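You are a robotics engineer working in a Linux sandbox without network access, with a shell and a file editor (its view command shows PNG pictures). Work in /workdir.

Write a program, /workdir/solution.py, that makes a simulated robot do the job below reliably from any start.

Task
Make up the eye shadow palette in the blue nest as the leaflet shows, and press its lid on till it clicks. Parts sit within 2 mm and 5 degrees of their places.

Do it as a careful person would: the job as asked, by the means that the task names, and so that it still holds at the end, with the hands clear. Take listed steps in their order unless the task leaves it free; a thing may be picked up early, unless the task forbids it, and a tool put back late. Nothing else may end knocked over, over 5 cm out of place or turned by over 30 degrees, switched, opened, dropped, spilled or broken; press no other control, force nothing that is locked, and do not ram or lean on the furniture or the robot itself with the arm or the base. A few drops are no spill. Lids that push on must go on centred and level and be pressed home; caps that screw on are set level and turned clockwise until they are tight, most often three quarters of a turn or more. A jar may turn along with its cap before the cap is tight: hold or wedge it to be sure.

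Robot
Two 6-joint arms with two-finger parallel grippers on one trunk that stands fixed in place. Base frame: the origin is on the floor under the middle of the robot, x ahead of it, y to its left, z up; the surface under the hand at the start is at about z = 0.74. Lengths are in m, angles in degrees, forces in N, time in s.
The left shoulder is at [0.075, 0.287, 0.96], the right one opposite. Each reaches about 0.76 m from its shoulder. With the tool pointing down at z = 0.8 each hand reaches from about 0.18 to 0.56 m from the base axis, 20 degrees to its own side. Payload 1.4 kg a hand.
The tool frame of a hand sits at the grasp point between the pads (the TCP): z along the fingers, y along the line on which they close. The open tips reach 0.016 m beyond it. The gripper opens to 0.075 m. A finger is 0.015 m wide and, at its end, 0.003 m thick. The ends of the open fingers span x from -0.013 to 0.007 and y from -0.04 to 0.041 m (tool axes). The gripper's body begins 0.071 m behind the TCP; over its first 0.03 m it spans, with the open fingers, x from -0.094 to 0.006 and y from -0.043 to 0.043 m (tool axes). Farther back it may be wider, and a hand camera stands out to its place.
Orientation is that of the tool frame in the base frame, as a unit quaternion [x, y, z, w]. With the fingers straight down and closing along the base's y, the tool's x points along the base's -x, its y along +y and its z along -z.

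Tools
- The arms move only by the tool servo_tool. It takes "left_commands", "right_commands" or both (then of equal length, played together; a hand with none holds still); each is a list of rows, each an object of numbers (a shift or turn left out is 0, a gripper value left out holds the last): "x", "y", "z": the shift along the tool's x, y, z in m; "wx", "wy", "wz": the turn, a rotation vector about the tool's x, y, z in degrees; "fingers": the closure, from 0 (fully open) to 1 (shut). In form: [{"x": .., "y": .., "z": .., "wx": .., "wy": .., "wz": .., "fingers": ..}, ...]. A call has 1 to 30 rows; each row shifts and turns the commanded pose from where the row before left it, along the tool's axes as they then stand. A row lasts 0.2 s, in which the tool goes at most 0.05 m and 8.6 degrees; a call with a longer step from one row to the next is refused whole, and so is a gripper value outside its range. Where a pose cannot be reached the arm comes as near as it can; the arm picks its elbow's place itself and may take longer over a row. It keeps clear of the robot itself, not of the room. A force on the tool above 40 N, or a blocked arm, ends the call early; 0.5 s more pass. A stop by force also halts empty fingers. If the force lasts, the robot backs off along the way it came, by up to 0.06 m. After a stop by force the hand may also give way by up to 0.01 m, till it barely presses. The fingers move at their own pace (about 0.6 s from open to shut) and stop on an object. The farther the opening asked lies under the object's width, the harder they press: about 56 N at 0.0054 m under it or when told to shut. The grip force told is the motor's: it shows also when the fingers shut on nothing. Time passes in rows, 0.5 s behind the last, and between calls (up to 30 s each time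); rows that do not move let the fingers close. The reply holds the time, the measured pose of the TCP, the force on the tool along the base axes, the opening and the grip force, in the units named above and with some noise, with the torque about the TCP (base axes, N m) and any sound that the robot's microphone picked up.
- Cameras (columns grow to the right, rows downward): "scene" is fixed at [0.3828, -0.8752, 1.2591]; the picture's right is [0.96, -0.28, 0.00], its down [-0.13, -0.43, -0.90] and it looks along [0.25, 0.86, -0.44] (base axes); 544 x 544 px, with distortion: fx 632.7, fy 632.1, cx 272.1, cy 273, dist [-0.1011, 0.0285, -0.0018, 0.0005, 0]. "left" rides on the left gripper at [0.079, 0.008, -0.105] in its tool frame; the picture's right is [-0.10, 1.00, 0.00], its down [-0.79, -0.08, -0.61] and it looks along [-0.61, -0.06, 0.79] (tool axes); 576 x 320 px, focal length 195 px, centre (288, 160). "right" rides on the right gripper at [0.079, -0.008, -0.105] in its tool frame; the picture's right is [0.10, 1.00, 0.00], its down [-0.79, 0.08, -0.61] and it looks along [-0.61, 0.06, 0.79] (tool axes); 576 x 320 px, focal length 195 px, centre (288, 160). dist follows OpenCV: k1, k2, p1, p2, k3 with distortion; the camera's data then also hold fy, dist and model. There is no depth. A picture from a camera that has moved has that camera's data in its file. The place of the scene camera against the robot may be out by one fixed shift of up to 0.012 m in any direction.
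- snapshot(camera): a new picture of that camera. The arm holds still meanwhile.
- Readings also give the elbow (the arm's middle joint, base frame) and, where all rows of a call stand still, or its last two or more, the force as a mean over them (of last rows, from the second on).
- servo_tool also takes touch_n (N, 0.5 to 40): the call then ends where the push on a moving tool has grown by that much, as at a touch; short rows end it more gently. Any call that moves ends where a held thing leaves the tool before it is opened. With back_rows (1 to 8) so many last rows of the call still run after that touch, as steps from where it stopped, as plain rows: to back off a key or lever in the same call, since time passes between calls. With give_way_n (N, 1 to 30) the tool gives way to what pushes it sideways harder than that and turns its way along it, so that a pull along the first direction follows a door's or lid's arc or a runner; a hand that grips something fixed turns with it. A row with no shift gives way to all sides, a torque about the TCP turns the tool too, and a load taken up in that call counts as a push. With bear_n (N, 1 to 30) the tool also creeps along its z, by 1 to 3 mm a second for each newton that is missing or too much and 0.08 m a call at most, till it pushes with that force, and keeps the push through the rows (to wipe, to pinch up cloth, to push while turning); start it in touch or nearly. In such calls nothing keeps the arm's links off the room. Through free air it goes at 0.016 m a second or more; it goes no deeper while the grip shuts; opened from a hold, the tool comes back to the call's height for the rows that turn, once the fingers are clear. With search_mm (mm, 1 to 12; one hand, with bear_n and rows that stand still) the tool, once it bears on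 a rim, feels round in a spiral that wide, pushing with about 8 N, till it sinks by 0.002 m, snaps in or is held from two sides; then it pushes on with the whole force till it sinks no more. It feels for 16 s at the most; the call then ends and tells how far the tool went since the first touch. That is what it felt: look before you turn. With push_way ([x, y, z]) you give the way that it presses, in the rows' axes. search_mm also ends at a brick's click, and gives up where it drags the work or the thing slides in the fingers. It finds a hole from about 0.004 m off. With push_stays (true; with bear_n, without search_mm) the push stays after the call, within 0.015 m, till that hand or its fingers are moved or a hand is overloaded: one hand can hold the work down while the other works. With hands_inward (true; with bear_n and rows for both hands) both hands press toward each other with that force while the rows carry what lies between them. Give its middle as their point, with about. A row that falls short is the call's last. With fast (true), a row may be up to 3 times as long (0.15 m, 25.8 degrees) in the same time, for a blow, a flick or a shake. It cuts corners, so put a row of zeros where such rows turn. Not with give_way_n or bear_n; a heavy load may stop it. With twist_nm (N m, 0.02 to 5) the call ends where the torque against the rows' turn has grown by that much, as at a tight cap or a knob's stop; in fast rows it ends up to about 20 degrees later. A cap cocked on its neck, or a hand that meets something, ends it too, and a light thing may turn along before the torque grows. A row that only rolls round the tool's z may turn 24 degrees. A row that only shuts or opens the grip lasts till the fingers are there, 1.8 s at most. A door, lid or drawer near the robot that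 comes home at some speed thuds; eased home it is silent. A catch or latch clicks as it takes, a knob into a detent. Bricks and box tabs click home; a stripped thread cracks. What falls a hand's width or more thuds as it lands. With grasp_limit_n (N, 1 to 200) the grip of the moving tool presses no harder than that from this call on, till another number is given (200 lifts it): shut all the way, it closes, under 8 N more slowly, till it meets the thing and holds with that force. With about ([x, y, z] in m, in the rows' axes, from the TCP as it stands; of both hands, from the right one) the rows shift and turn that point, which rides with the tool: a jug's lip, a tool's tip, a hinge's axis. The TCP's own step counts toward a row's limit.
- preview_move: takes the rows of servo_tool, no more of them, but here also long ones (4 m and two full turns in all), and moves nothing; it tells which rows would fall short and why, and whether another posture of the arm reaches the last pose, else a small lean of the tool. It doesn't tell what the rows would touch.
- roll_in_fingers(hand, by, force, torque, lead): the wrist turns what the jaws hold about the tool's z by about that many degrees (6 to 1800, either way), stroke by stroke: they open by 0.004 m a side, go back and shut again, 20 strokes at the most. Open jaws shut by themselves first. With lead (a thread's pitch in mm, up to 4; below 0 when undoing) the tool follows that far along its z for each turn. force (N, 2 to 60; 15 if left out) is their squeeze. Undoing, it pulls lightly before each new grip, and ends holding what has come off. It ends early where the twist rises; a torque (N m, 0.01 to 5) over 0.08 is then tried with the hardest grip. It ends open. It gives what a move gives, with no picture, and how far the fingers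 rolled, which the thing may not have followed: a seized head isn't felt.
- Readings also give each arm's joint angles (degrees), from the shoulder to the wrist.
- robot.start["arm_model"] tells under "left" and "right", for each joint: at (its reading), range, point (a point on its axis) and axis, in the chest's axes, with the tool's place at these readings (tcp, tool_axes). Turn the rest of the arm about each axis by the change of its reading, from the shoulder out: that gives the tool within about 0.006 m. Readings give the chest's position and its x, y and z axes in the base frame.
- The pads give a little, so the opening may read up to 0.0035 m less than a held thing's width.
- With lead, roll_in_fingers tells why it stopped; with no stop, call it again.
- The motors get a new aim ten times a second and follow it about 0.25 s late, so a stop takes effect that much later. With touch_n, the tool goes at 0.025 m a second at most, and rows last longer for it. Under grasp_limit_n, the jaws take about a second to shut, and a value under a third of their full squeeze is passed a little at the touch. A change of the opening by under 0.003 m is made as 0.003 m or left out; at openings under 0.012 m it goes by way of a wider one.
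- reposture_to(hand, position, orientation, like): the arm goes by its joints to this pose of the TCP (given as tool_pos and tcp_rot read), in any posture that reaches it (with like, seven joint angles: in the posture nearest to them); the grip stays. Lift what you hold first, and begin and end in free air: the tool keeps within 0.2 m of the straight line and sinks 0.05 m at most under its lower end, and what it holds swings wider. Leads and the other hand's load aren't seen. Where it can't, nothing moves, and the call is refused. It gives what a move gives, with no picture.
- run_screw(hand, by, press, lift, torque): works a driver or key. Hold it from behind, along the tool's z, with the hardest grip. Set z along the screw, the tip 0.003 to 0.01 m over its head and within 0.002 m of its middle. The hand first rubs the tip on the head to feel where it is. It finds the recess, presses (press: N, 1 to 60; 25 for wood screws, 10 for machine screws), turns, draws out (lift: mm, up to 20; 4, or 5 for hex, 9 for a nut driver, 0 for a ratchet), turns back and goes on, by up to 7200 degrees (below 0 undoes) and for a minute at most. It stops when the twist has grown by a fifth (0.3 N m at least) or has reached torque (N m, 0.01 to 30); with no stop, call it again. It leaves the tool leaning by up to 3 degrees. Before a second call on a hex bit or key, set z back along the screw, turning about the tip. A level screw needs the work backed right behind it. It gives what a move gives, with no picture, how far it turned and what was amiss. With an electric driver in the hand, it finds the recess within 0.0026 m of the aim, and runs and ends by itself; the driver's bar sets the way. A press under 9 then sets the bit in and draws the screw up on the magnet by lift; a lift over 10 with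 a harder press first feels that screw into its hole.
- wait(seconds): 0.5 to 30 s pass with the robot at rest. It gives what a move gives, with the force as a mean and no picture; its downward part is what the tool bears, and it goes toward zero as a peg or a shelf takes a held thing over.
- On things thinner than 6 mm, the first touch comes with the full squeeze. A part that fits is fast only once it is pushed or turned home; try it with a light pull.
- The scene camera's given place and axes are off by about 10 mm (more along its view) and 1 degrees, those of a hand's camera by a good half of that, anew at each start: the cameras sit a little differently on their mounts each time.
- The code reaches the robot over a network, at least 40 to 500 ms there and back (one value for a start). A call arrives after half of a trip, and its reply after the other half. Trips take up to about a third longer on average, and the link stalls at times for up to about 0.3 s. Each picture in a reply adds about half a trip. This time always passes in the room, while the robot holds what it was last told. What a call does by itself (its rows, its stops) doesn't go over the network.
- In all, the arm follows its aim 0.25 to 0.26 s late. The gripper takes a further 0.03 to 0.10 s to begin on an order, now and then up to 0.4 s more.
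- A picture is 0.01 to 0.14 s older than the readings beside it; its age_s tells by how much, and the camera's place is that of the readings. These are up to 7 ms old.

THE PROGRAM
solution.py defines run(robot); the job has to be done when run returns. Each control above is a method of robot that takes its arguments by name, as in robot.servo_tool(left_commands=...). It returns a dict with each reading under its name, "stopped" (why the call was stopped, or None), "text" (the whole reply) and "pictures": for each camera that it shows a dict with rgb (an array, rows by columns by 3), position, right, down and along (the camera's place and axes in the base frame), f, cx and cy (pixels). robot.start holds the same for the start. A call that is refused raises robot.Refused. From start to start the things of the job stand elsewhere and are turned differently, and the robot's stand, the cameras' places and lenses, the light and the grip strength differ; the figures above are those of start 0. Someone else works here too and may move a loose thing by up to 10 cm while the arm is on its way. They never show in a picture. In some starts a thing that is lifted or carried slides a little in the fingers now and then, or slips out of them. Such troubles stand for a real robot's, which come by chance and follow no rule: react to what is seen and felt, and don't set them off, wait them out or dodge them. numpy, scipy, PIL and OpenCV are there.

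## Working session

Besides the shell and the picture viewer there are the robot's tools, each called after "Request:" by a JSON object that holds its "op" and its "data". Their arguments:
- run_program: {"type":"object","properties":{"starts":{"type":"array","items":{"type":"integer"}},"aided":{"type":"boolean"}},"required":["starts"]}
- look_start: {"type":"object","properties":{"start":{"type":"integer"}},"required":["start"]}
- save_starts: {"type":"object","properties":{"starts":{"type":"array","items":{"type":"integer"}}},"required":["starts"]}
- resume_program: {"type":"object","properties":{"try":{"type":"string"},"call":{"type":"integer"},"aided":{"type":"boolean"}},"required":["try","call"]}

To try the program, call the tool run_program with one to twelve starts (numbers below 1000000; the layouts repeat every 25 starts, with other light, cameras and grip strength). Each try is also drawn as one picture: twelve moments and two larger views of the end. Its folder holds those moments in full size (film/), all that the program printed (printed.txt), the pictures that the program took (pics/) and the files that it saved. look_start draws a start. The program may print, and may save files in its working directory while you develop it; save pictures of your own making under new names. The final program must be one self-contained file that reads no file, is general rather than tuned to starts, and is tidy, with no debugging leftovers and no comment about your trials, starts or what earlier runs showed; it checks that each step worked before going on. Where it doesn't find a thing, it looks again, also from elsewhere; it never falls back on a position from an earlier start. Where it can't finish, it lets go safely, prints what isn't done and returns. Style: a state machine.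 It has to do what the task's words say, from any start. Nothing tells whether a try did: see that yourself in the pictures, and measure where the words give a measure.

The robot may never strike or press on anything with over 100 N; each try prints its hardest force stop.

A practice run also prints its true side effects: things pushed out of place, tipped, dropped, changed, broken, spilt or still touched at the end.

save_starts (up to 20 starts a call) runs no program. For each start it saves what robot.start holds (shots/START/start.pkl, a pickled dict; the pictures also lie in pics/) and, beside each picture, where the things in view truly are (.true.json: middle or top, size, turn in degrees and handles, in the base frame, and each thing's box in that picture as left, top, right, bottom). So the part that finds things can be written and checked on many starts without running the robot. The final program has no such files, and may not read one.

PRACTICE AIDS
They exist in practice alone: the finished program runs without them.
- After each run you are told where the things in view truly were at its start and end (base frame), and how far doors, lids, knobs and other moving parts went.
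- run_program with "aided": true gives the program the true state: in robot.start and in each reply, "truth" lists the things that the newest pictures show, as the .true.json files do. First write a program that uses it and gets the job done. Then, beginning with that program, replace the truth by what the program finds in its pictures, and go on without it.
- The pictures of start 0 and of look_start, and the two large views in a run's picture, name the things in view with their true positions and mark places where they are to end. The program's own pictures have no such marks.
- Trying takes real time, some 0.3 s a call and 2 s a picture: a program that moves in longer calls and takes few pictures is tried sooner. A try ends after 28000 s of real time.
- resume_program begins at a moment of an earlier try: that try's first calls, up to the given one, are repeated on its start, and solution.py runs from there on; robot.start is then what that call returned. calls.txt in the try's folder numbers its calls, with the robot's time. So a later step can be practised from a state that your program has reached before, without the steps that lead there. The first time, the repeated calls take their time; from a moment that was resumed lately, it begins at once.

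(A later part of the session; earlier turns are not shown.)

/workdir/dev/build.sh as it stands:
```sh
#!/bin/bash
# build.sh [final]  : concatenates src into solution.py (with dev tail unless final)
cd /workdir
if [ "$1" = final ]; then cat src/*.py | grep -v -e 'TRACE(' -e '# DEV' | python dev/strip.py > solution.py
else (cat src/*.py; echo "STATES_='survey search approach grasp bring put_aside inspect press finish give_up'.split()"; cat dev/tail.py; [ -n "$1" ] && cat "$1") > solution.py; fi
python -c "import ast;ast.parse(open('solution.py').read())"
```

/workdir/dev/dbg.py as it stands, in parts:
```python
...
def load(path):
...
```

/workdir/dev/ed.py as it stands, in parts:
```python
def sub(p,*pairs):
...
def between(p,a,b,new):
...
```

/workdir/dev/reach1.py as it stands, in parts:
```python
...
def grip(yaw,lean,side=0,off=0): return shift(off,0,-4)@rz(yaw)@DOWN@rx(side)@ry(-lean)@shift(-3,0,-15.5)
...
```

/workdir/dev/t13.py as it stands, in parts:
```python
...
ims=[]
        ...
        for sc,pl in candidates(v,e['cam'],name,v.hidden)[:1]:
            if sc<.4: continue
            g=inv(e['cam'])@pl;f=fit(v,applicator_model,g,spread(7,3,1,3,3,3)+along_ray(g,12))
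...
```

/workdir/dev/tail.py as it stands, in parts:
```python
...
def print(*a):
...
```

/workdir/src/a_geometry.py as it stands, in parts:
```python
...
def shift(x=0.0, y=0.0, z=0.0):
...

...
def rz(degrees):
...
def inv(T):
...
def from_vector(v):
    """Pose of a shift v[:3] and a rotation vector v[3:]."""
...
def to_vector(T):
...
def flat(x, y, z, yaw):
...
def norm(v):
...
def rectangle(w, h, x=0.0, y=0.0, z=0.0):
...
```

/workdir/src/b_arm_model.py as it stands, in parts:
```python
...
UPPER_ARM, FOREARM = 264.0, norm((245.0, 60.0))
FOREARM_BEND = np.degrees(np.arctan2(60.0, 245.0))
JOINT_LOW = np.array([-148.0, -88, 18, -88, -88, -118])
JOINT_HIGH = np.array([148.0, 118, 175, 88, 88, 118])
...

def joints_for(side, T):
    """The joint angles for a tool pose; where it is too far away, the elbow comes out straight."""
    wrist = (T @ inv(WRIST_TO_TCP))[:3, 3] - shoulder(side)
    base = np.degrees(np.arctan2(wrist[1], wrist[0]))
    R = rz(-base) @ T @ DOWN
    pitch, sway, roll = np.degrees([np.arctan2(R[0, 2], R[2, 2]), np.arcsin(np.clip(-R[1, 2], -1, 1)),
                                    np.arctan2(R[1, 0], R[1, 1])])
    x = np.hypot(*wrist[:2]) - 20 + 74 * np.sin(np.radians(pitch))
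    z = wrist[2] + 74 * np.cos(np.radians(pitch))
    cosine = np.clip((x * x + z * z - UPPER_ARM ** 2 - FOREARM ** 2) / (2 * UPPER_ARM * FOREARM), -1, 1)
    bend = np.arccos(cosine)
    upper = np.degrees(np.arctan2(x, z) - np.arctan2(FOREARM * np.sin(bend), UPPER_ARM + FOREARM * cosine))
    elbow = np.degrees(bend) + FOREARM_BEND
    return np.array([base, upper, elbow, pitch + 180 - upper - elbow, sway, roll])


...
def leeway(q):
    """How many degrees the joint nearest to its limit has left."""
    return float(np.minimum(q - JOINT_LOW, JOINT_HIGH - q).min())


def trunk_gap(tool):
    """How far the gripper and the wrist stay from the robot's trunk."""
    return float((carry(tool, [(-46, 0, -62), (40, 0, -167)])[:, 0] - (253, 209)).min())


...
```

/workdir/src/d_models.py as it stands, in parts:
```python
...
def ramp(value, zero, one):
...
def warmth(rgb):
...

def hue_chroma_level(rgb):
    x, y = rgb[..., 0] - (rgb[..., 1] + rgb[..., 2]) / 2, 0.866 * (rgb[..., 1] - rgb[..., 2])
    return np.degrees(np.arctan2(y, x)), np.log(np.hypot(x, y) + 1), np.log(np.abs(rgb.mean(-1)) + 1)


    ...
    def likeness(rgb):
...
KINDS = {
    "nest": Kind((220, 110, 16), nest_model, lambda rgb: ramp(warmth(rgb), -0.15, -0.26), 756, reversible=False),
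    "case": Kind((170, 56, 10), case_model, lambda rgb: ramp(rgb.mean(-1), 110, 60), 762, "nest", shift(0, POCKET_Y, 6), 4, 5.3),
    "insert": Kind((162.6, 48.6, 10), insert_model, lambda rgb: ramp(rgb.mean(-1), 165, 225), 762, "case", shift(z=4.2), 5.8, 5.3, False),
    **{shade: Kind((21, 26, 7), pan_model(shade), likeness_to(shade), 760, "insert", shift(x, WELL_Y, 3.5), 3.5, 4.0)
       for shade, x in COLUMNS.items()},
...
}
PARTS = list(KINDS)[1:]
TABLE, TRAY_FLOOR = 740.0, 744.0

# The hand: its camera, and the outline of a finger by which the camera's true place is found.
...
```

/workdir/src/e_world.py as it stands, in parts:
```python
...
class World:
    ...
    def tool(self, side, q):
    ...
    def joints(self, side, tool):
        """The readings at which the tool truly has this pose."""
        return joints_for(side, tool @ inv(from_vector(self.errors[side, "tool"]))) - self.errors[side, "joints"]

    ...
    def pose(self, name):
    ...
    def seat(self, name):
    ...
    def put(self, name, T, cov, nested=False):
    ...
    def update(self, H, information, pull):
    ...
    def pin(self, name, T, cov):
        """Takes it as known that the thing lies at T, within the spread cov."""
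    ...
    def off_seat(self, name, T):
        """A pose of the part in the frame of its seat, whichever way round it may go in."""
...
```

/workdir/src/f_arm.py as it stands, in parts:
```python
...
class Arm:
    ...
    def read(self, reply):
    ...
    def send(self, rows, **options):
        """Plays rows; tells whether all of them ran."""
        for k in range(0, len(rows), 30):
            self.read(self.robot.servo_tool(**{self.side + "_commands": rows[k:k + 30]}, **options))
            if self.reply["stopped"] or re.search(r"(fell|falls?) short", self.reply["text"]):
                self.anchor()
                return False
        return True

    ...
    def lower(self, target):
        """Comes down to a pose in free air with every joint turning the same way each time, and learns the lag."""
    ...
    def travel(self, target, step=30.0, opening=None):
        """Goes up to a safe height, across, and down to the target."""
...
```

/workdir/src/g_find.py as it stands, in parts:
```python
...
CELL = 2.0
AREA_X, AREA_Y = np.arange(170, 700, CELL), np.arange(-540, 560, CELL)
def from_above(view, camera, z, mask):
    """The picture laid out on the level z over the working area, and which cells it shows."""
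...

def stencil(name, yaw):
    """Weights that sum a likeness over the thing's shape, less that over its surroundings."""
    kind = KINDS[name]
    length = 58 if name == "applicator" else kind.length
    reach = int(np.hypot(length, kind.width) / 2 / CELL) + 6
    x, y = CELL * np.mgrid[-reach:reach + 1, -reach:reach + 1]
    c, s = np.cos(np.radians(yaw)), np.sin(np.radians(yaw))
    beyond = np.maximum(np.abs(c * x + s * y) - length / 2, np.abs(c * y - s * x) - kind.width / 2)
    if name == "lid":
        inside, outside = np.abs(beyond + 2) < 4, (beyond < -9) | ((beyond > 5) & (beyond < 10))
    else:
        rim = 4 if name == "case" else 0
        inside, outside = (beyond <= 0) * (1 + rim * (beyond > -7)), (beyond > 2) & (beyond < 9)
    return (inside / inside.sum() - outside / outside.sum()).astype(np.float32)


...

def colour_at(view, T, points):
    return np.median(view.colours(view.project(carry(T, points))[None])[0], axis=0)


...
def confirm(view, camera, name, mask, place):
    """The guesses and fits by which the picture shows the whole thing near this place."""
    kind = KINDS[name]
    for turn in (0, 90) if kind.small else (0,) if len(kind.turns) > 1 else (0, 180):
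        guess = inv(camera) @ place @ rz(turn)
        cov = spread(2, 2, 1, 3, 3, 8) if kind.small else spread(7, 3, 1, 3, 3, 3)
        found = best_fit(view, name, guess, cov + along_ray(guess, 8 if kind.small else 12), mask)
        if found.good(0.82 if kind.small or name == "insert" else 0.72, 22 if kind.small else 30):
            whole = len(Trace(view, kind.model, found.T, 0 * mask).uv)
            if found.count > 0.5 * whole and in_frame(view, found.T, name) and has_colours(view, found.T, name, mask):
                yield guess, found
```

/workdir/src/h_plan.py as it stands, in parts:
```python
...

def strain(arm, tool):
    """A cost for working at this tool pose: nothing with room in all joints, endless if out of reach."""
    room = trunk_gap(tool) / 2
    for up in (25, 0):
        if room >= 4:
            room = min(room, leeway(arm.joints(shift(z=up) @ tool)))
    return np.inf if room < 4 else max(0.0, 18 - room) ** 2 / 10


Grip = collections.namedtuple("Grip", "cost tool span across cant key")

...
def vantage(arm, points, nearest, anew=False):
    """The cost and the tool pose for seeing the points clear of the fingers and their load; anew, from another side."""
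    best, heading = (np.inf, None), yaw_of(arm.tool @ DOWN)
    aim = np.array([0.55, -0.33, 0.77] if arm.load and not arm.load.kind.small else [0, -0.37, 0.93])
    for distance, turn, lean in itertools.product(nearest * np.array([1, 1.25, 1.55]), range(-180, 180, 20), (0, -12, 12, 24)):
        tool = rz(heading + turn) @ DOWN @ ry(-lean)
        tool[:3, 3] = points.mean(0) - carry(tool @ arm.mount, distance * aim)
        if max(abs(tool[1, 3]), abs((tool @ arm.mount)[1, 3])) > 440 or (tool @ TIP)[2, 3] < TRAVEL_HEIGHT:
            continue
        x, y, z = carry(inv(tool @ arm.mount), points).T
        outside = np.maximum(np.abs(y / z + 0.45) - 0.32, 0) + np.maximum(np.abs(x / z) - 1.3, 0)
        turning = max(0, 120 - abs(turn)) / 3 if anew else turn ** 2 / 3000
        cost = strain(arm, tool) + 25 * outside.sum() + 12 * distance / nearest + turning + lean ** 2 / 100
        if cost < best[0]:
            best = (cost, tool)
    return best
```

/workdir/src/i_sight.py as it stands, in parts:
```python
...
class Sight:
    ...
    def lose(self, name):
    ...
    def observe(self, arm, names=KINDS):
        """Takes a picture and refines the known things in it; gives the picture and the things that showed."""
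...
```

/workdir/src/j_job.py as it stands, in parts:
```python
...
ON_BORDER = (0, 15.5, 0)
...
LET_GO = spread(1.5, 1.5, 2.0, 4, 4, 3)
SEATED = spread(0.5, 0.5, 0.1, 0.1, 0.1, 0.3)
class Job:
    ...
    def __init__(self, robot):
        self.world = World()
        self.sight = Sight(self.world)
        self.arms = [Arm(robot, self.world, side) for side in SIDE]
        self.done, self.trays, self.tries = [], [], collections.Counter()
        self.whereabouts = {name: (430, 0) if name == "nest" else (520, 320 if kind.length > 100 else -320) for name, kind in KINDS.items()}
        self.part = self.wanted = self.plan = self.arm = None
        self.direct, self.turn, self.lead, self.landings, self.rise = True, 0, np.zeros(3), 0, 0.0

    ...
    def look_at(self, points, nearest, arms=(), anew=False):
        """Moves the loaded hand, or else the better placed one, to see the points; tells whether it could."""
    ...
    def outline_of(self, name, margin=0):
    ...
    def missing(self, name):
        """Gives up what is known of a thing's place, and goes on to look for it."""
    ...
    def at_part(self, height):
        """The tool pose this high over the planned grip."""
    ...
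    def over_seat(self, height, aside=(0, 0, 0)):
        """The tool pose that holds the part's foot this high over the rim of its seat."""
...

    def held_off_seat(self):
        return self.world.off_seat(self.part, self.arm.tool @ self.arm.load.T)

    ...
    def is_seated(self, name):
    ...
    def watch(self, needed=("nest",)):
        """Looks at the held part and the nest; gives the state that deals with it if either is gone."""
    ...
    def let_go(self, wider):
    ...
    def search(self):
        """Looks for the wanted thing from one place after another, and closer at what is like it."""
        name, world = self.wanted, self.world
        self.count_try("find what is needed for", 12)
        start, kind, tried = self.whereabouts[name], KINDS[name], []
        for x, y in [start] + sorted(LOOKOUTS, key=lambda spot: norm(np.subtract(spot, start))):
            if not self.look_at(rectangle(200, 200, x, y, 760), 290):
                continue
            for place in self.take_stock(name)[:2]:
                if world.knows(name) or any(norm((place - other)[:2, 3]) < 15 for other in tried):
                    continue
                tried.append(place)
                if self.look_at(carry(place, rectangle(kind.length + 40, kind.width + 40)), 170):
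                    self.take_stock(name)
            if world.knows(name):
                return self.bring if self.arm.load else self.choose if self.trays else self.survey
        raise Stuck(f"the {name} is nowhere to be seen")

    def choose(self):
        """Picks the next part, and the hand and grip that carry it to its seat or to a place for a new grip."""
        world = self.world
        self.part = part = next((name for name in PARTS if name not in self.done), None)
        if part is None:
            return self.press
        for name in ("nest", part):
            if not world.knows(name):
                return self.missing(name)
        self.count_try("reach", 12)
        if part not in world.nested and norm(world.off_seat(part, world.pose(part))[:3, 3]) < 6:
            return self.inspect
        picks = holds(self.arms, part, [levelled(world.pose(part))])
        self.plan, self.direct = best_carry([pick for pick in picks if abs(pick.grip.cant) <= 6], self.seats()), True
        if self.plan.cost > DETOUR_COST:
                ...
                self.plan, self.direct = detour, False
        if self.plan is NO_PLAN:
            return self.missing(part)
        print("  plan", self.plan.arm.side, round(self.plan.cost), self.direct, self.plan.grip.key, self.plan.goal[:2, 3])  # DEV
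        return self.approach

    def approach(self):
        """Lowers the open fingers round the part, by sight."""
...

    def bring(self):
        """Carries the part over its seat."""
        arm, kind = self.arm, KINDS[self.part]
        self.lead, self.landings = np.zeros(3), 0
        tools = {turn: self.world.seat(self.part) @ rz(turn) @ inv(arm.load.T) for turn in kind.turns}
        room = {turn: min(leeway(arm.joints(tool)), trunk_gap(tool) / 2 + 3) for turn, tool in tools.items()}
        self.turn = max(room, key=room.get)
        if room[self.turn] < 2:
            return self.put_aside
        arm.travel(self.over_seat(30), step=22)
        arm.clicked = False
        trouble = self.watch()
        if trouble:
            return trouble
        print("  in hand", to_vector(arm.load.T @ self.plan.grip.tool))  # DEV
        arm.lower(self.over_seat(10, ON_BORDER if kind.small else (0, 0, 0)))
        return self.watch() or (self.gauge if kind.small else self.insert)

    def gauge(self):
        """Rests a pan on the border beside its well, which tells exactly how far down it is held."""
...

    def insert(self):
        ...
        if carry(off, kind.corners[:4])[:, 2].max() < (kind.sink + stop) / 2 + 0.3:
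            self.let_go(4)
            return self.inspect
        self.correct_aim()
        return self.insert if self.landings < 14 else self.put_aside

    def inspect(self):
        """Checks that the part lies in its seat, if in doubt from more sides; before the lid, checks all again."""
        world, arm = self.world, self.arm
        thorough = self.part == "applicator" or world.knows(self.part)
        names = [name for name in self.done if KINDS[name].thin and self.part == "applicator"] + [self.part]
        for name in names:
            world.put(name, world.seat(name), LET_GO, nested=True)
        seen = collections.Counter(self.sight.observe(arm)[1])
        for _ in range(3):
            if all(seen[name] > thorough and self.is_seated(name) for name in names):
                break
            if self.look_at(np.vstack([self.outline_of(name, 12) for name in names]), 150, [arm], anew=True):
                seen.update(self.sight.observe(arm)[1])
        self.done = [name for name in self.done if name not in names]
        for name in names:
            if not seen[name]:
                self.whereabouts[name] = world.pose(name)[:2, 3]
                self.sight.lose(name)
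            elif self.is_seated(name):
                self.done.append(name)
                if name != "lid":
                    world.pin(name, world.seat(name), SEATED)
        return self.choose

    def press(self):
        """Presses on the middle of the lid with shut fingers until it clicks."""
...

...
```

```bash
cd /workdir && python - <<'E'
exec(open('/workdir/dev/ed.py').read())
sub('b_arm_model.py',
('''def joints_for(side, T):
    """The joint angles for a tool pose; where it is too far away, the elbow comes out straight."""''','''def joints_for(side, T, least_elbow=FOREARM_BEND):
    """The joint angles for a tool pose; where it is too far away, those that reach out toward it."""'''),
('''    cosine = np.clip((x * x + z * z - UPPER_ARM ** 2 - FOREARM ** 2) / (2 * UPPER_ARM * FOREARM), -1, 1)
    bend = np.arccos(cosine)
    upper = np.degrees(np.arctan2(x, z) - np.arctan2(FOREARM * np.sin(bend), UPPER_ARM + FOREARM * cosine))
''','''    cosine = np.clip((x * x + z * z - UPPER_ARM ** 2 - FOREARM ** 2) / (2 * UPPER_ARM * FOREARM), -1, 1)
    bend = max(np.arccos(cosine), np.radians(least_elbow - FOREARM_BEND))
    upper = np.degrees(np.arctan2(x, z) - np.arctan2(FOREARM * np.sin(bend), UPPER_ARM + FOREARM * np.cos(bend)))
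'''),
('JOINT_LOW = np.array([-148.0, -88, 18,','JOINT_LOW = np.array([-148.0, -88, 21,'),
('''    """How many degrees the joint nearest to its limit has left."""
    return float(np.minimum(q - JOINT_LOW, JOINT_HIGH - q).min())
''','''    """How many degrees the joint nearest to its limit has left, or how many mm of reach, whichever is less."""
    reach, longest = (UPPER_ARM + FOREARM) * np.cos(np.radians(np.array([q[2], JOINT_LOW[2]]) - FOREARM_BEND) / 2)
    return float(min(np.minimum(q - JOINT_LOW, JOINT_HIGH - q).min(), longest - reach))
'''),
('''- (253, 209)).min())''','''- (253, 209)).min() + max(tool[2, 3] - 760, 0) / 4)'''))
sub('e_world.py',('''        return joints_for(side, tool @ inv(from_vector(self.errors[side, "tool"]))) - self.errors[side, "joints"]''',
'''        offsets = self.errors[side, "joints"]
        return joints_for(side, tool @ inv(from_vector(self.errors[side, "tool"])), JOINT_LOW[2] + offsets[2]) - offsets'''))
sub('f_arm.py',('''re.search(r"(fell|falls?) short", self.reply["text"])''','''"out of reach" in self.reply["text"]'''))
between('g_find.py','def stencil(','def colour_at(','''def stencil(name, yaw, length, width, middle):
    """Weights that sum a likeness over a part of the thing's shape, less that over its surroundings."""
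    reach = int((np.hypot(length, width) / 2 + abs(middle)) / CELL) + 6
    x, y = CELL * np.mgrid[-reach:reach + 1, -reach:reach + 1]
    c, s = np.cos(np.radians(yaw)), np.sin(np.radians(yaw))
    beyond = np.maximum(np.abs(c * x + s * y - middle) - length / 2, np.abs(c * y - s * x) - width / 2)
    if name == "lid":
        inside, outside = np.abs(beyond + 2) < 4, (beyond < -9) | ((beyond > 5) & (beyond < 10))
    else:
        rim = 4 if name == "case" else 0
        inside, outside = (beyond <= 0) * (1 + rim * (beyond > -7)), (beyond > 2) & (beyond < 9)
    return (inside / inside.sum() - outside / outside.sum()).astype(np.float32)


def candidates(view, camera, name, mask, count=3):
    """Scores and poses (base frame) of the places that look like the thing, the likeliest first."""
    kind = KINDS[name]
    colours, shown = from_above(view, camera, kind.stand, mask)
    marks = APPLICATOR_MARKS if name == "applicator" else [(kind.likeness, kind.length, kind.width, 0)]
    yaws, scores = np.arange(0, 180, 10.0 if kind.small else 5.0), 1.0
    for likeness, *shape in marks:
        like = (likeness(colours) * shown).astype(np.float32)
        scores = np.minimum(scores, [cv2.filter2D(like, -1, stencil(name, yaw, *shape), borderType=cv2.BORDER_CONSTANT) for yaw in yaws])
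    best, places = scores.max(0), []
    while len(places) < count and best.max() > 0.1:
        i, j = np.unravel_index(best.argmax(), best.shape)
        places.append((float(best[i, j]), flat(AREA_X[i], AREA_Y[j], kind.stand, yaws[scores[:, i, j].argmax()])))
        best[max(i - 15, 0):i + 16, max(j - 15, 0):j + 16] = 0
    return places


''')
sub('g_find.py',('22 if kind.small else 30','14 if kind.small else 30'))
sub('d_models.py',('''PARTS = list(KINDS)[1:]
''','''PARTS = list(KINDS)[1:]
APPLICATOR_MARKS = [(KINDS["applicator"].likeness, 54, 7, 0), (like_sponge, 11, 7, 37), (like_sponge, 11, 7, -37)]
'''),
('''def hue_chroma_level(''','''def like_sponge(rgb):
    return ramp(warmth(rgb), 0.02, 0.09) * ramp(rgb.mean(-1), 90, 140)


def hue_chroma_level('''))
sub('h_plan.py',('range(-180, 180, 20), (0, -12, 12, 24)):','range(-180, 180, 20), (0, -12, 12, 24, 36)):'),('+ 12 * distance / nearest','+ 18 * distance / nearest'))
between('j_job.py','    def bring(self):','    def gauge(','''    def bring(self):
        """Carries the part over its seat, if the grip reaches there."""
        arm, kind = self.arm, KINDS[self.part]
        self.lead, self.landings = np.zeros(3), 0
        if not self.seat_in_reach():
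            return self.put_aside
        arm.travel(self.over_seat(30), step=22)
        arm.clicked = False
        trouble = self.watch()
        if trouble or not self.seat_in_reach():
            return trouble or self.put_aside
        print("  in hand", to_vector(arm.load.T @ self.plan.grip.tool))  # DEV
        arm.lower(self.over_seat(10, ON_BORDER if kind.small else (0, 0, 0)))
        return self.watch() or (self.gauge if kind.small else self.insert)

''')
sub('j_job.py',('''    def held_off_seat(self):''','''    def seat_in_reach(self):
        """Chooses which way round the held part goes in; tells whether the arm can put it there."""
        arm = self.arm
        costs = {turn: strain(arm, self.world.seat(self.part) @ rz(turn) @ inv(arm.load.T), 1.5) for turn in KINDS[self.part].turns}
        self.turn = min(costs, key=costs.get)
        return costs[self.turn] < np.inf

    def held_off_seat(self):'''),
('''                return self.missing(part)
            arm.lower(self.at_part(height))
''','''                return self.missing(part)
            if strain(arm, self.at_part(0), 2.5) == np.inf:
                return self.choose
            arm.lower(self.at_part(height))
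'''),
('''        return self.insert if self.landings < 14 else self.put_aside
''','''        if self.landings < 14:
            return self.insert
        self.doubted = list(self.done)
        return self.put_aside
'''),
('''            self.let_go(4)
            return self.inspect
''','''            self.let_go(4)
            self.world.put(self.part, self.world.seat(self.part), LET_GO, nested=True)
            self.doubted = [name for name in self.done if KINDS[name].thin and self.part == "applicator"] + [self.part]
            return self.inspect
'''),
('''        if part not in world.nested and norm(world.off_seat(part, world.pose(part))[:3, 3]) < 6:
            return self.inspect
''','''        if part not in world.nested and norm(world.off_seat(part, world.pose(part))[:3, 3]) < 8:
            self.doubted.append(part)
        if self.doubted:
            return self.inspect
'''),
('''self.done, self.trays, self.tries = [], [], collections.Counter()''','''self.done, self.doubted, self.trays, self.tries = [], [], [], collections.Counter()'''),
('rectangle(kind.length + 40, kind.width + 40)), 170)','rectangle(kind.length + 40, kind.width + 40)), 160)'))
between('j_job.py','    def inspect(self):','    def press(','''    def inspect(self):
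        """Checks that the doubted parts lie in their seats: from more than one side, unless one was just put there."""
        world, arm = self.world, self.arm
        names, self.doubted = self.doubted, []
        views = 1 if names == [self.part] and self.part in world.nested else 2
        for name in names:
            world.put(name, world.pose(name), LET_GO, nested=True)
        seen = collections.Counter(self.sight.observe(arm)[1])
        for _ in range(3):
            if all(seen[name] >= views and self.is_seated(name) for name in names):
                break
            if self.look_at(np.vstack([self.outline_of(name, 12) for name in names]), 150, [arm], anew=True):
                seen.update(self.sight.observe(arm)[1])
        self.done = [name for name in self.done if name not in names]
        for name in names:
            if not seen[name]:
                self.whereabouts[name] = world.pose(name)[:2, 3]
                self.sight.lose(name)
            elif self.is_seated(name):
                self.done.append(name)
                if name != "lid":
                    world.pin(name, world.seat(name), SEATED)
        return self.choose

''')
between('h_plan.py','def strain(','Grip = coll','''def strain(arm, tool, least=4.0):
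    """A cost for working at this tool pose: nothing with room in all joints, endless with less than the least."""
    room = trunk_gap(tool) / 2
    for up in (25, 0):
        if room >= least:
            room = min(room, leeway(arm.joints(shift(z=up) @ tool)))
    return np.inf if room < least else max(0.0, 18 - room) ** 2 / 10


''')
E
cd dev; python reach3.py | cut -c1-200; sed -i 's/if sc<.4: continue/pass/' t13.py; python t13.py | cut -c1-70
```

```text
 0 nest 453 17 25: cas0 ins0 cre19 pin19 gol19 bro19 pur20@408,120 gre21@408,120 app2 lid13c-4 1s
 1 nest 409 -7 -50: cas0 ins0@312,180 cre13 pin9 gol8 bro13 pur9 gre8 app0 lid46c6 1s
 2 nest 397 38 -102: cas0 ins14 cre15 pin13 gol13 bro13 pur13 gre13 app0 lid32c-6 1s
 3 nest 439 -26 49: cas0 ins0 cre13 pin13 gol13 bro13 pur13 gre13@344,60 app1 lid1 0s
 4 nest 384 -93 -175: cas2 ins6 cre19 pin13 gol13 bro19 pur13 gre13 app0 lid46c-6 1s
 5 nest 417 9 28: cas0 ins0 cre13 pin9 gol8 bro13 pur9 gre8@376,120 app1 lid27c-6 1s
 6 nest 432 -75 -37: cas5 ins3@344,120 cre17 pin19 gol19 bro17 pur19 gre19 app0 lid73@312,-240c10 1s
 7 nest 477 -33 -149: cas9c-2 ins10c-2 cre28@408,60 pin24@408,60 gol21 bro19 pur19 gre19 app1 lid20c-4 1s
 8 nest 448 94 156: cas0 ins0 cre18 pin13 gol13 bro13 pur13 gre13 app0@408,-60 lid90@376,-60c14 1s
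 9 nest 472 -95 131: cas10 ins0@280,-120 cre16 pin15 gol19 bro16 pur15 gre19 app0 lid10 1s
10 nest 413 -19 -42: cas0 ins0 cre19 pin19 gol19 bro19 pur19 gre19 app0 lid3 0s
11 nest 426 96 151: cas0 ins0 cre13 pin13 gol9 bro13 pur13 gre9 app0@408,-60 lid49c6 1s
12 nest 451 -94 67: cas12c2 ins12c2 cre19 pin13 gol9 bro19 pur13 gre9 app0 lid85@344,0c-14 1s
13 nest 399 9 -139: cas0 ins0 cre17 pin7 gol7 bro8 pur4 gre3 app0 lid13c-4 0s
14 nest 428 58 27: cas0 ins0 cre19 pin13 gol13 bro19 pur13@344,-120 gre13@344,-120 app5 lid86@344,240c-14 1s
15 nest 479 50 -113: cas0 ins0 cre19@408,180 pin13@376,120 gol13@376,120 bro19 pur13 gre13 app10 lid21c-4 1s
16 nest 466 16 46: cas0 ins1 cre19 pin19 gol19 bro19@408,120 pur19@408,120 gre19@408,120 app5 lid54c6 1s
17 nest 444 46 -25: cas0 ins0 cre13 pin13 gol14 bro13 pur13 gre14 app3 lid12c4 0s
18 nest 449 11 -93: cas0 ins0@312,120 cre19 pin13 gol8 bro19 pur13 gre8 app1 lid21c2 1s
19 nest 413 55 -165: cas0 ins1 cre26 pin13 gol13 bro13 pur13 gre13 app2 lid23 1s
20 nest 421 -58 23: cas1 ins1 cre5 pin13 gol3 bro8 pur13 gre8 app0 lid47c-6 1s
21 nest 431 10 27: cas0 ins0 cre13 pin8 gol3 bro13 pur14 gre10 app1 lid17c-4 1s
22 nest 384 -30 -1: cas0 ins0 cre13 pin13 gol13 bro13 pur13 gre13 app0 lid33c6 1s
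23 nest 457 -67 38: cas9c-2 ins10c-2 cre17 pin13 gol8 bro17 pur13 gre24 app0 lid54@376,60c10 1s
24 nest 395 53 -24: cas0 ins1@312,-120 cre2 pin1 gol2 bro3 pur5 gre8 app0 lid50c6 1s
028_start2 5 0.77 1.0 51 51 True True [ 1. -2. -2.  1.  1. -1.] [-19. 
028_start2 8 0.42 0.99 70 72 True True [ 0. -1.  0. -0.  2.  4.] [-14.
028_start2 10 0.64 1.0 26 26 True True [-0. -2.  0. -0.  0.  1.] [-62.
028_start5 8 0.65 1.0 29 29 True True [-2.  2.  5.  0. -1. -2.] [-77. 
028_start5 9 0.12 0.4 17 40 True False [-16.   2.   5.   0.   0.   2.]
028_start5 10 0.11 0.44 16 40 True False [-15.   3.   4.   0.  -0.   1
028_start5 11 0.23 0.23 7 42 True False [-0. -4.  1. -0.  0.  0.] [ 30
028_start6 6 0.27 0.95 33 36 True True [-0. -4.  2.  0. -1.  2.] [ 50.
028_start6 8 0.47 0.98 68 70 True True [-0.  1.  2. -2.  1.  4.] [-32.
```

```bash
cd /workdir && dev/build.sh
```

```text
(no output)
```

Request:
{"op": "run_program", "data": {"starts": [2,5,6,7,12,14], "aided": true}}

```text
start 2: the program ran to its end; ended at 633 s after 350 calls; force stops 0; side effects: none; picture: runs/032_start2/film.png
truly, at the start (base frame, m): palette nest middle [0.397, 0.038, 0.748], turned -102.0 degrees; palette case middle [0.46, 0.411, 0.757], turned -109.0 degrees; palette insert middle [0.544, 0.382, 0.757], turned -109.0 degrees; eye shadow pan middle [0.61, -0.244, 0.756], turned -89.0 degrees; eye shadow pan middle [0.611, -0.312, 0.756], turned -89.0 degrees; eye shadow pan middle [0.613, -0.38, 0.756], turned -89.0 degrees; eye shadow pan middle [0.53, -0.245, 0.756], turned -89.0 degrees; eye shadow pan middle [0.531, -0.313, 0.756], turned -89.0 degrees; eye shadow pan middle [0.533, -0.381, 0.756], turned -89.0 degrees; shadow applicator middle [0.446, -0.315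, 0.756], turned -89.0 degrees; palette lid middle [0.627, 0.353, 0.757], turned -109.0 degrees; yellow t-shirt middle [0.31, -0.686, 0.775], its own corners (two of the hem, then the upper outer ends) [[0.305, -0.767, 0.742], [0.287, -0.691, 0.741], [0.408, -0.67, 0.741], [0.237, -0.747, 0.743]], the middle of its top edge [0.362, -0.594, 0.742], 17% lying open; second palette tray middle [0.526, -0.313, 0.746], turned -89.0 degrees; first palette tray middle [0.544, 0.382, 0.75], turned -109.0 degrees
truly, at the end (base frame, m): palette nest middle [0.397, 0.038, 0.748], turned -101.0 degrees; palette case middle [0.405, 0.037, 0.757], turned 79.0 degrees; palette insert middle [0.405, 0.037, 0.761], turned -101.0 degrees; eye shadow pan middle [0.409, 0.023, 0.766], turned -101.0 degrees; eye shadow pan middle [0.424, 0.099, 0.766], turned -101.0 degrees; eye shadow pan middle [0.399, -0.028, 0.765], turned -101.0 degrees; eye shadow pan middle [0.419, 0.074, 0.766], turned -101.0 degrees; eye shadow pan middle [0.405, -0.002, 0.765], turned -101.0 degrees; eye shadow pan middle [0.415, 0.048, 0.765], turned -101.0 degrees; shadow applicator middle [0.389, 0.042, 0.765], turned -101.0 degrees; palette lid middle [0.405, 0.037, 0.767], turned -101.0 degrees; first palette tray middle [0.544, 0.382, 0.75], turned -109.0 degrees; second palette tray middle [0.527, -0.313, 0.746], turned -89.0 degrees; yellow t-shirt middle [0.31, -0.686, 0.775], its own corners (two of the hem, then the upper outer ends) [[0.305, -0.767, 0.742], [0.287, -0.691, 0.741], [0.408, -0.67, 0.741], [0.237, -0.747, 0.743]], the middle of its top edge [0.362, -0.594, 0.742], 17% lying open; gift box middle [0.19, 0.74, 0.885], turned 0.0 degrees; small parcel middle [0.4, 0.8, 0.9], turned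 0.0 degrees

start 5: the program ran to its end; ended at 683 s after 359 calls; force stops 0; side effects: none; picture: runs/032_start5/film.png
truly, at the start (base frame, m): palette nest middle [0.417, 0.009, 0.748], turned 28.0 degrees; palette case middle [0.431, 0.296, 0.757], turned -93.0 degrees; palette insert middle [0.518, 0.291, 0.757], turned -93.0 degrees; eye shadow pan middle [0.614, -0.319, 0.756], turned -108.0 degrees; eye shadow pan middle [0.594, -0.384, 0.756], turned -108.0 degrees; eye shadow pan middle [0.573, -0.449, 0.756], turned -108.0 degrees; eye shadow pan middle [0.538, -0.295, 0.756], turned -108.0 degrees; eye shadow pan middle [0.517, -0.36, 0.756], turned -108.0 degrees; eye shadow pan middle [0.497, -0.425, 0.756], turned -108.0 degrees; shadow applicator middle [0.436, -0.334, 0.756], turned -108.0 degrees; palette lid middle [0.606, 0.286, 0.757], turned -93.0 degrees; yellow t-shirt middle [0.31, -0.686, 0.775], its own corners (two of the hem, then the upper outer ends) [[0.305, -0.767, 0.742], [0.287, -0.691, 0.741], [0.408, -0.67, 0.741], [0.237, -0.747, 0.743]], the middle of its top edge [0.362, -0.594, 0.742], 17% lying open; first palette tray middle [0.518, 0.291, 0.75], turned -93.0 degrees; second palette tray middle [0.513, -0.358, 0.746], turned -108.0 degrees
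truly, at the end (base frame, m): palette nest middle [0.417, 0.009, 0.748], turned 28.0 degrees; palette case middle [0.412, 0.016, 0.757], turned -152.0 degrees; palette insert middle [0.413, 0.016, 0.761], turned 28.0 degrees; eye shadow pan middle [0.421, 0.029, 0.765], turned 28.0 degrees; eye shadow pan middle [0.352, -0.008, 0.766], turned 28.0 degrees; eye shadow pan middle [0.466, 0.053, 0.766], turned 28.0 degrees; eye shadow pan middle [0.375, 0.004, 0.766], turned -152.0 degrees; eye shadow pan middle [0.443, 0.041, 0.765], turned -152.0 degrees; eye shadow pan middle [0.398, 0.016, 0.765], turned -152.0 degrees; shadow applicator middle [0.421, 0.003, 0.766], turned -152.0 degrees; palette lid middle [0.412, 0.016, 0.767], turned 28.0 degrees; second palette tray middle [0.513, -0.358, 0.746], turned -108.0 degrees; first palette tray middle [0.519, 0.291, 0.75], turned -93.0 degrees; yellow t-shirt middle [0.31, -0.686, 0.775], its own corners (two of the hem, then the upper outer ends) [[0.305, -0.767, 0.742], [0.287, -0.691, 0.741], [0.408, -0.67, 0.741], [0.237, -0.747, 0.743]], the middle of its top edge [0.362, -0.594, 0.742], 17% lying open; gift box middle [0.19, 0.74, 0.885], turned 0.0 degrees; small parcel middle [0.4, 0.8, 0.9], turned 0.0 degrees

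start 6: the program ran to its end; ended at 959 s after 444 calls; force stops 0; side effects: none; picture: runs/032_start6/film.png
truly, at the start (base frame, m): palette nest middle [0.432, -0.075, 0.748], turned -37.0 degrees; palette case middle [0.485, 0.386, 0.757], turned -106.0 degrees; palette insert middle [0.569, 0.362, 0.757], turned -106.0 degrees; eye shadow pan middle [0.633, -0.311, 0.756], turned -91.0 degrees; eye shadow pan middle [0.631, -0.379, 0.756], turned -91.0 degrees; eye shadow pan middle [0.629, -0.447, 0.756], turned -91.0 degrees; eye shadow pan middle [0.553, -0.309, 0.756], turned -91.0 degrees; eye shadow pan middle [0.551, -0.377, 0.756], turned -91.0 degrees; eye shadow pan middle [0.549, -0.445, 0.756], turned -91.0 degrees; shadow applicator middle [0.466, -0.375, 0.756], turned -91.0 degrees; palette lid middle [0.653, 0.337, 0.757], turned -106.0 degrees; yellow t-shirt middle [0.31, -0.686, 0.775], its own corners (two of the hem, then the upper outer ends) [[0.305, -0.767, 0.742], [0.287, -0.691, 0.741], [0.408, -0.67, 0.741], [0.237, -0.747, 0.743]], the middle of its top edge [0.362, -0.594, 0.742], 17% lying open; gift box middle [0.19, 0.74, 0.885], turned 0.0 degrees; first palette tray middle [0.569, 0.362, 0.75], turned -106.0 degrees; small parcel middle [0.4, 0.8, 0.9], turned 0.0 degrees; second palette tray middle [0.546, -0.377, 0.746], turned -91.0 degrees
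truly, at the end (base frame, m): palette nest middle [0.432, -0.074, 0.748], turned -37.0 degrees; palette case middle [0.438, -0.068, 0.757], turned 143.0 degrees; palette insert middle [0.439, -0.068, 0.761], turned -37.0 degrees; eye shadow pan middle [0.454, -0.07, 0.765], turned -37.0 degrees; eye shadow pan middle [0.392, -0.023, 0.765], turned -37.0 degrees; eye shadow pan middle [0.495, -0.102, 0.765], turned -37.0 degrees; eye shadow pan middle [0.412, -0.039, 0.765], turned 143.0 degrees; eye shadow pan middle [0.474, -0.086, 0.765], turned 143.0 degrees; eye shadow pan middle [0.433, -0.055, 0.765], turned -37.0 degrees; shadow applicator middle [0.429, -0.08, 0.765], turned 143.0 degrees; palette lid middle [0.438, -0.068, 0.767], turned -37.0 degrees; second palette tray middle [0.546, -0.377, 0.746], turned -91.0 degrees; first palette tray middle [0.569, 0.361, 0.75], turned -106.0 degrees; yellow t-shirt middle [0.31, -0.686, 0.775], its own corners (two of the hem, then the upper outer ends) [[0.305, -0.767, 0.742], [0.287, -0.691, 0.741], [0.408, -0.67, 0.741], [0.237, -0.747, 0.743]], the middle of its top edge [0.362, -0.594, 0.742], 17% lying open; gift box middle [0.19, 0.74, 0.885], turned 0.0 degrees; small parcel middle [0.4, 0.8, 0.9], turned 0.0 degrees
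truly, parts that move: gift box lid turns from 0 (shut) to 115 (open) degrees: 110 at the start, 110 to 110 on the way, 110 at the end

start 7: the program ran to its end; ended at 633 s after 360 calls; force stops 0; side effects: none; picture: runs/032_start7/film.png
truly, at the start (base frame, m): palette nest middle [0.477, -0.033, 0.748], turned -149.0 degrees; palette case middle [0.438, 0.382, 0.757], turned -103.0 degrees; palette insert middle [0.524, 0.362, 0.757], turned -103.0 degrees; eye shadow pan middle [0.638, -0.249, 0.756], turned -90.0 degrees; eye shadow pan middle [0.638, -0.317, 0.756], turned -90.0 degrees; eye shadow pan middle [0.638, -0.385, 0.756], turned -90.0 degrees; eye shadow pan middle [0.558, -0.249, 0.756], turned -90.0 degrees; eye shadow pan middle [0.558, -0.317, 0.756], turned -90.0 degrees; eye shadow pan middle [0.558, -0.385, 0.756], turned -90.0 degrees; shadow applicator middle [0.473, -0.317, 0.756], turned -90.0 degrees; palette lid middle [0.61, 0.343, 0.757], turned -103.0 degrees; yellow t-shirt middle [0.31, -0.686, 0.775], its own corners (two of the hem, then the upper outer ends) [[0.305, -0.767, 0.742], [0.287, -0.691, 0.741], [0.408, -0.67, 0.741], [0.237, -0.747, 0.743]], the middle of its top edge [0.362, -0.594, 0.742], 17% lying open; gift box middle [0.19, 0.74, 0.885], turned 0.0 degrees; first palette tray middle [0.524, 0.362, 0.75], turned -103.0 degrees; gift box lid middle [0.19, 0.817, 0.977], turned to 110.0 degrees (shut 0.0, open 115.0); small parcel middle [0.4, 0.8, 0.9], turned 0.0 degrees
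truly, at the end (base frame, m): palette nest middle [0.477, -0.033, 0.748], turned -149.0 degrees; palette case middle [0.482, -0.04, 0.757], turned 31.0 degrees; palette insert middle [0.482, -0.04, 0.761], turned -149.0 degrees; eye shadow pan middle [0.65, -0.248, 0.754], turned -90.0 degrees; eye shadow pan middle [0.541, -0.012, 0.765], turned -148.0 degrees; eye shadow pan middle [0.638, -0.385, 0.756], turned -90.0 degrees; eye shadow pan middle [0.519, -0.025, 0.765], turned -149.0 degrees; eye shadow pan middle [0.558, -0.317, 0.756], turned -90.0 degrees; eye shadow pan middle [0.497, -0.039, 0.765], turned -149.0 degrees; shadow applicator middle [0.473, -0.317, 0.756], turned -90.0 degrees; palette lid middle [0.61, 0.343, 0.757], turned -103.0 degrees; first palette tray middle [0.524, 0.362, 0.75], turned -103.0 degrees; second palette tray middle [0.553, -0.317, 0.746], turned -90.0 degrees; yellow t-shirt middle [0.31, -0.686, 0.775], its own corners (two of the hem, then the upper outer ends) [[0.305, -0.767, 0.742], [0.287, -0.691, 0.741], [0.408, -0.67, 0.741], [0.237, -0.747, 0.743]], the middle of its top edge [0.362, -0.594, 0.742], 17% lying open; gift box middle [0.19, 0.74, 0.885], turned 0.0 degrees; small parcel middle [0.4, 0.8, 0.9], turned 0.0 degrees
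truly, parts that move: gift box lid turns from 0 (shut) to 115 (open) degrees: 110 at the start, 110 to 110 on the way, 110 at the end
Stopped: the brown is nowhere to be seen
Not done: brown, purple, green, applicator, lid, pressing the lid on

start 12: the program ran to its end; ended at 425 s after 212 calls; force stops 0; side effects: none; picture: runs/032_start12/film.png
truly, at the start (base frame, m): palette nest middle [0.451, -0.094, 0.748], turned 67.0 degrees; palette case middle [0.48, 0.265, 0.757], turned -112.0 degrees; palette insert middle [0.562, 0.231, 0.757], turned -112.0 degrees; eye shadow pan middle [0.6, -0.334, 0.756], turned -84.0 degrees; eye shadow pan middle [0.607, -0.402, 0.756], turned -84.0 degrees; eye shadow pan middle [0.615, -0.469, 0.756], turned -84.0 degrees; eye shadow pan middle [0.52, -0.343, 0.756], turned -84.0 degrees; eye shadow pan middle [0.528, -0.41, 0.756], turned -84.0 degrees; eye shadow pan middle [0.535, -0.478, 0.756], turned -84.0 degrees; shadow applicator middle [0.443, -0.42, 0.756], turned -84.0 degrees; palette lid middle [0.643, 0.198, 0.757], turned -112.0 degrees; yellow t-shirt middle [0.31, -0.736, 0.775], its own corners (two of the hem, then the upper outer ends) [[0.305, -0.817, 0.742], [0.287, -0.741, 0.741], [0.408, -0.72, 0.741], [0.237, -0.797, 0.743]], the middle of its top edge [0.362, -0.644, 0.742], 17% lying open; gift box middle [0.19, 0.69, 0.885], turned 0.0 degrees; small parcel middle [0.4, 0.75, 0.9], turned 0.0 degrees; second palette tray middle [0.523, -0.411, 0.746], turned -84.0 degrees; first palette tray middle [0.562, 0.231, 0.75], turned -112.0 degrees
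truly, at the end (base frame, m): palette nest middle [0.451, -0.094, 0.748], turned 67.0 degrees; palette case middle [0.444, -0.092, 0.757], turned -113.0 degrees; palette insert middle [0.444, -0.092, 0.761], turned 67.0 degrees; eye shadow pan middle [0.6, -0.334, 0.756], turned -84.0 degrees; eye shadow pan middle [0.411, -0.149, 0.765], turned -113.0 degrees; eye shadow pan middle [0.615, -0.469, 0.756], turned -84.0 degrees; eye shadow pan middle [0.52, -0.343, 0.756], turned -84.0 degrees; eye shadow pan middle [0.528, -0.41, 0.756], turned -84.0 degrees; eye shadow pan middle [0.535, -0.478, 0.756], turned -84.0 degrees; shadow applicator middle [0.444, -0.42, 0.756], turned -84.0 degrees; palette lid middle [0.643, 0.198, 0.757], turned -112.0 degrees; second palette tray middle [0.523, -0.411, 0.746], turned -84.0 degrees; gift box middle [0.19, 0.69, 0.885], turned 0.0 degrees; first palette tray middle [0.562, 0.231, 0.75], turned -112.0 degrees; small parcel middle [0.4, 0.75, 0.9], turned 0.0 degrees; yellow t-shirt middle [0.31, -0.736, 0.775], its own corners (two of the hem, then the upper outer ends) [[0.305, -0.817, 0.742], [0.287, -0.741, 0.741], [0.408, -0.72, 0.741], [0.237, -0.797, 0.743]], the middle of its top edge [0.362, -0.644, 0.742], 17% lying open
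The cream left the fingers.
The cream left the fingers.
Stopped: too many tries to reach the cream
Not done: cream, pink, gold, brown, purple, green, applicator, lid, pressing the lid on

start 14: the program ran to its end; ended at 719 s after 366 calls; force stops 0; side effects: none; picture: runs/032_start14/film.png
truly, at the start (base frame, m): palette nest middle [0.428, 0.058, 0.748], turned 27.0 degrees; palette case middle [0.464, 0.359, 0.757], turned -81.0 degrees; palette insert middle [0.551, 0.373, 0.757], turned -81.0 degrees; eye shadow pan middle [0.633, -0.316, 0.756], turned -103.0 degrees; eye shadow pan middle [0.618, -0.383, 0.756], turned -103.0 degrees; eye shadow pan middle [0.603, -0.449, 0.756], turned -103.0 degrees; eye shadow pan middle [0.554, -0.299, 0.756], turned -103.0 degrees; eye shadow pan middle [0.54, -0.365, 0.756], turned -103.0 degrees; eye shadow pan middle [0.525, -0.431, 0.756], turned -103.0 degrees; shadow applicator middle [0.457, -0.346, 0.756], turned -103.0 degrees; palette lid middle [0.638, 0.386, 0.757], turned -81.0 degrees; yellow t-shirt middle [0.31, -0.686, 0.775], its own corners (two of the hem, then the upper outer ends) [[0.305, -0.767, 0.742], [0.287, -0.691, 0.741], [0.408, -0.67, 0.741], [0.237, -0.747, 0.743]], the middle of its top edge [0.362, -0.594, 0.742], 17% lying open; gift box middle [0.19, 0.74, 0.885], turned 0.0 degrees; gift box lid middle [0.19, 0.817, 0.977], turned to 110.0 degrees (shut 0.0, open 115.0); small parcel middle [0.4, 0.8, 0.9], turned 0.0 degrees; second palette tray middle [0.535, -0.364, 0.746], turned -103.0 degrees
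truly, at the end (base frame, m): palette nest middle [0.428, 0.057, 0.748], turned 27.0 degrees; palette case middle [0.425, 0.064, 0.757], turned -153.0 degrees; palette insert middle [0.426, 0.064, 0.761], turned 27.0 degrees; eye shadow pan middle [0.434, 0.076, 0.765], turned 27.0 degrees; eye shadow pan middle [0.365, 0.04, 0.765], turned 27.0 degrees; eye shadow pan middle [0.603, -0.449, 0.756], turned -103.0 degrees; eye shadow pan middle [0.388, 0.052, 0.765], turned -153.0 degrees; eye shadow pan middle [0.458, 0.088, 0.765], turned -153.0 degrees; eye shadow pan middle [0.41, 0.064, 0.765], turned -153.0 degrees; shadow applicator middle [0.457, -0.347, 0.756], turned -103.0 degrees; palette lid middle [0.638, 0.386, 0.757], turned -81.0 degrees; second palette tray middle [0.535, -0.364, 0.746], turned -103.0 degrees; first palette tray middle [0.551, 0.373, 0.75], turned -81.0 degrees; yellow t-shirt middle [0.31, -0.686, 0.775], its own corners (two of the hem, then the upper outer ends) [[0.305, -0.767, 0.742], [0.287, -0.691, 0.741], [0.408, -0.67, 0.741], [0.237, -0.747, 0.743]], the middle of its top edge [0.362, -0.594, 0.742], 17% lying open; gift box middle [0.19, 0.74, 0.885], turned 0.0 degrees; small parcel middle [0.4, 0.8, 0.9], turned 0.0 degrees
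truly, parts that move: gift box lid turns from 0 (shut) to 115 (open) degrees: 110 at the start, 110 to 110 on the way, 110 at the end
Stopped: too many tries to reach the green
Not done: green, applicator, lid, pressing the lid on
```

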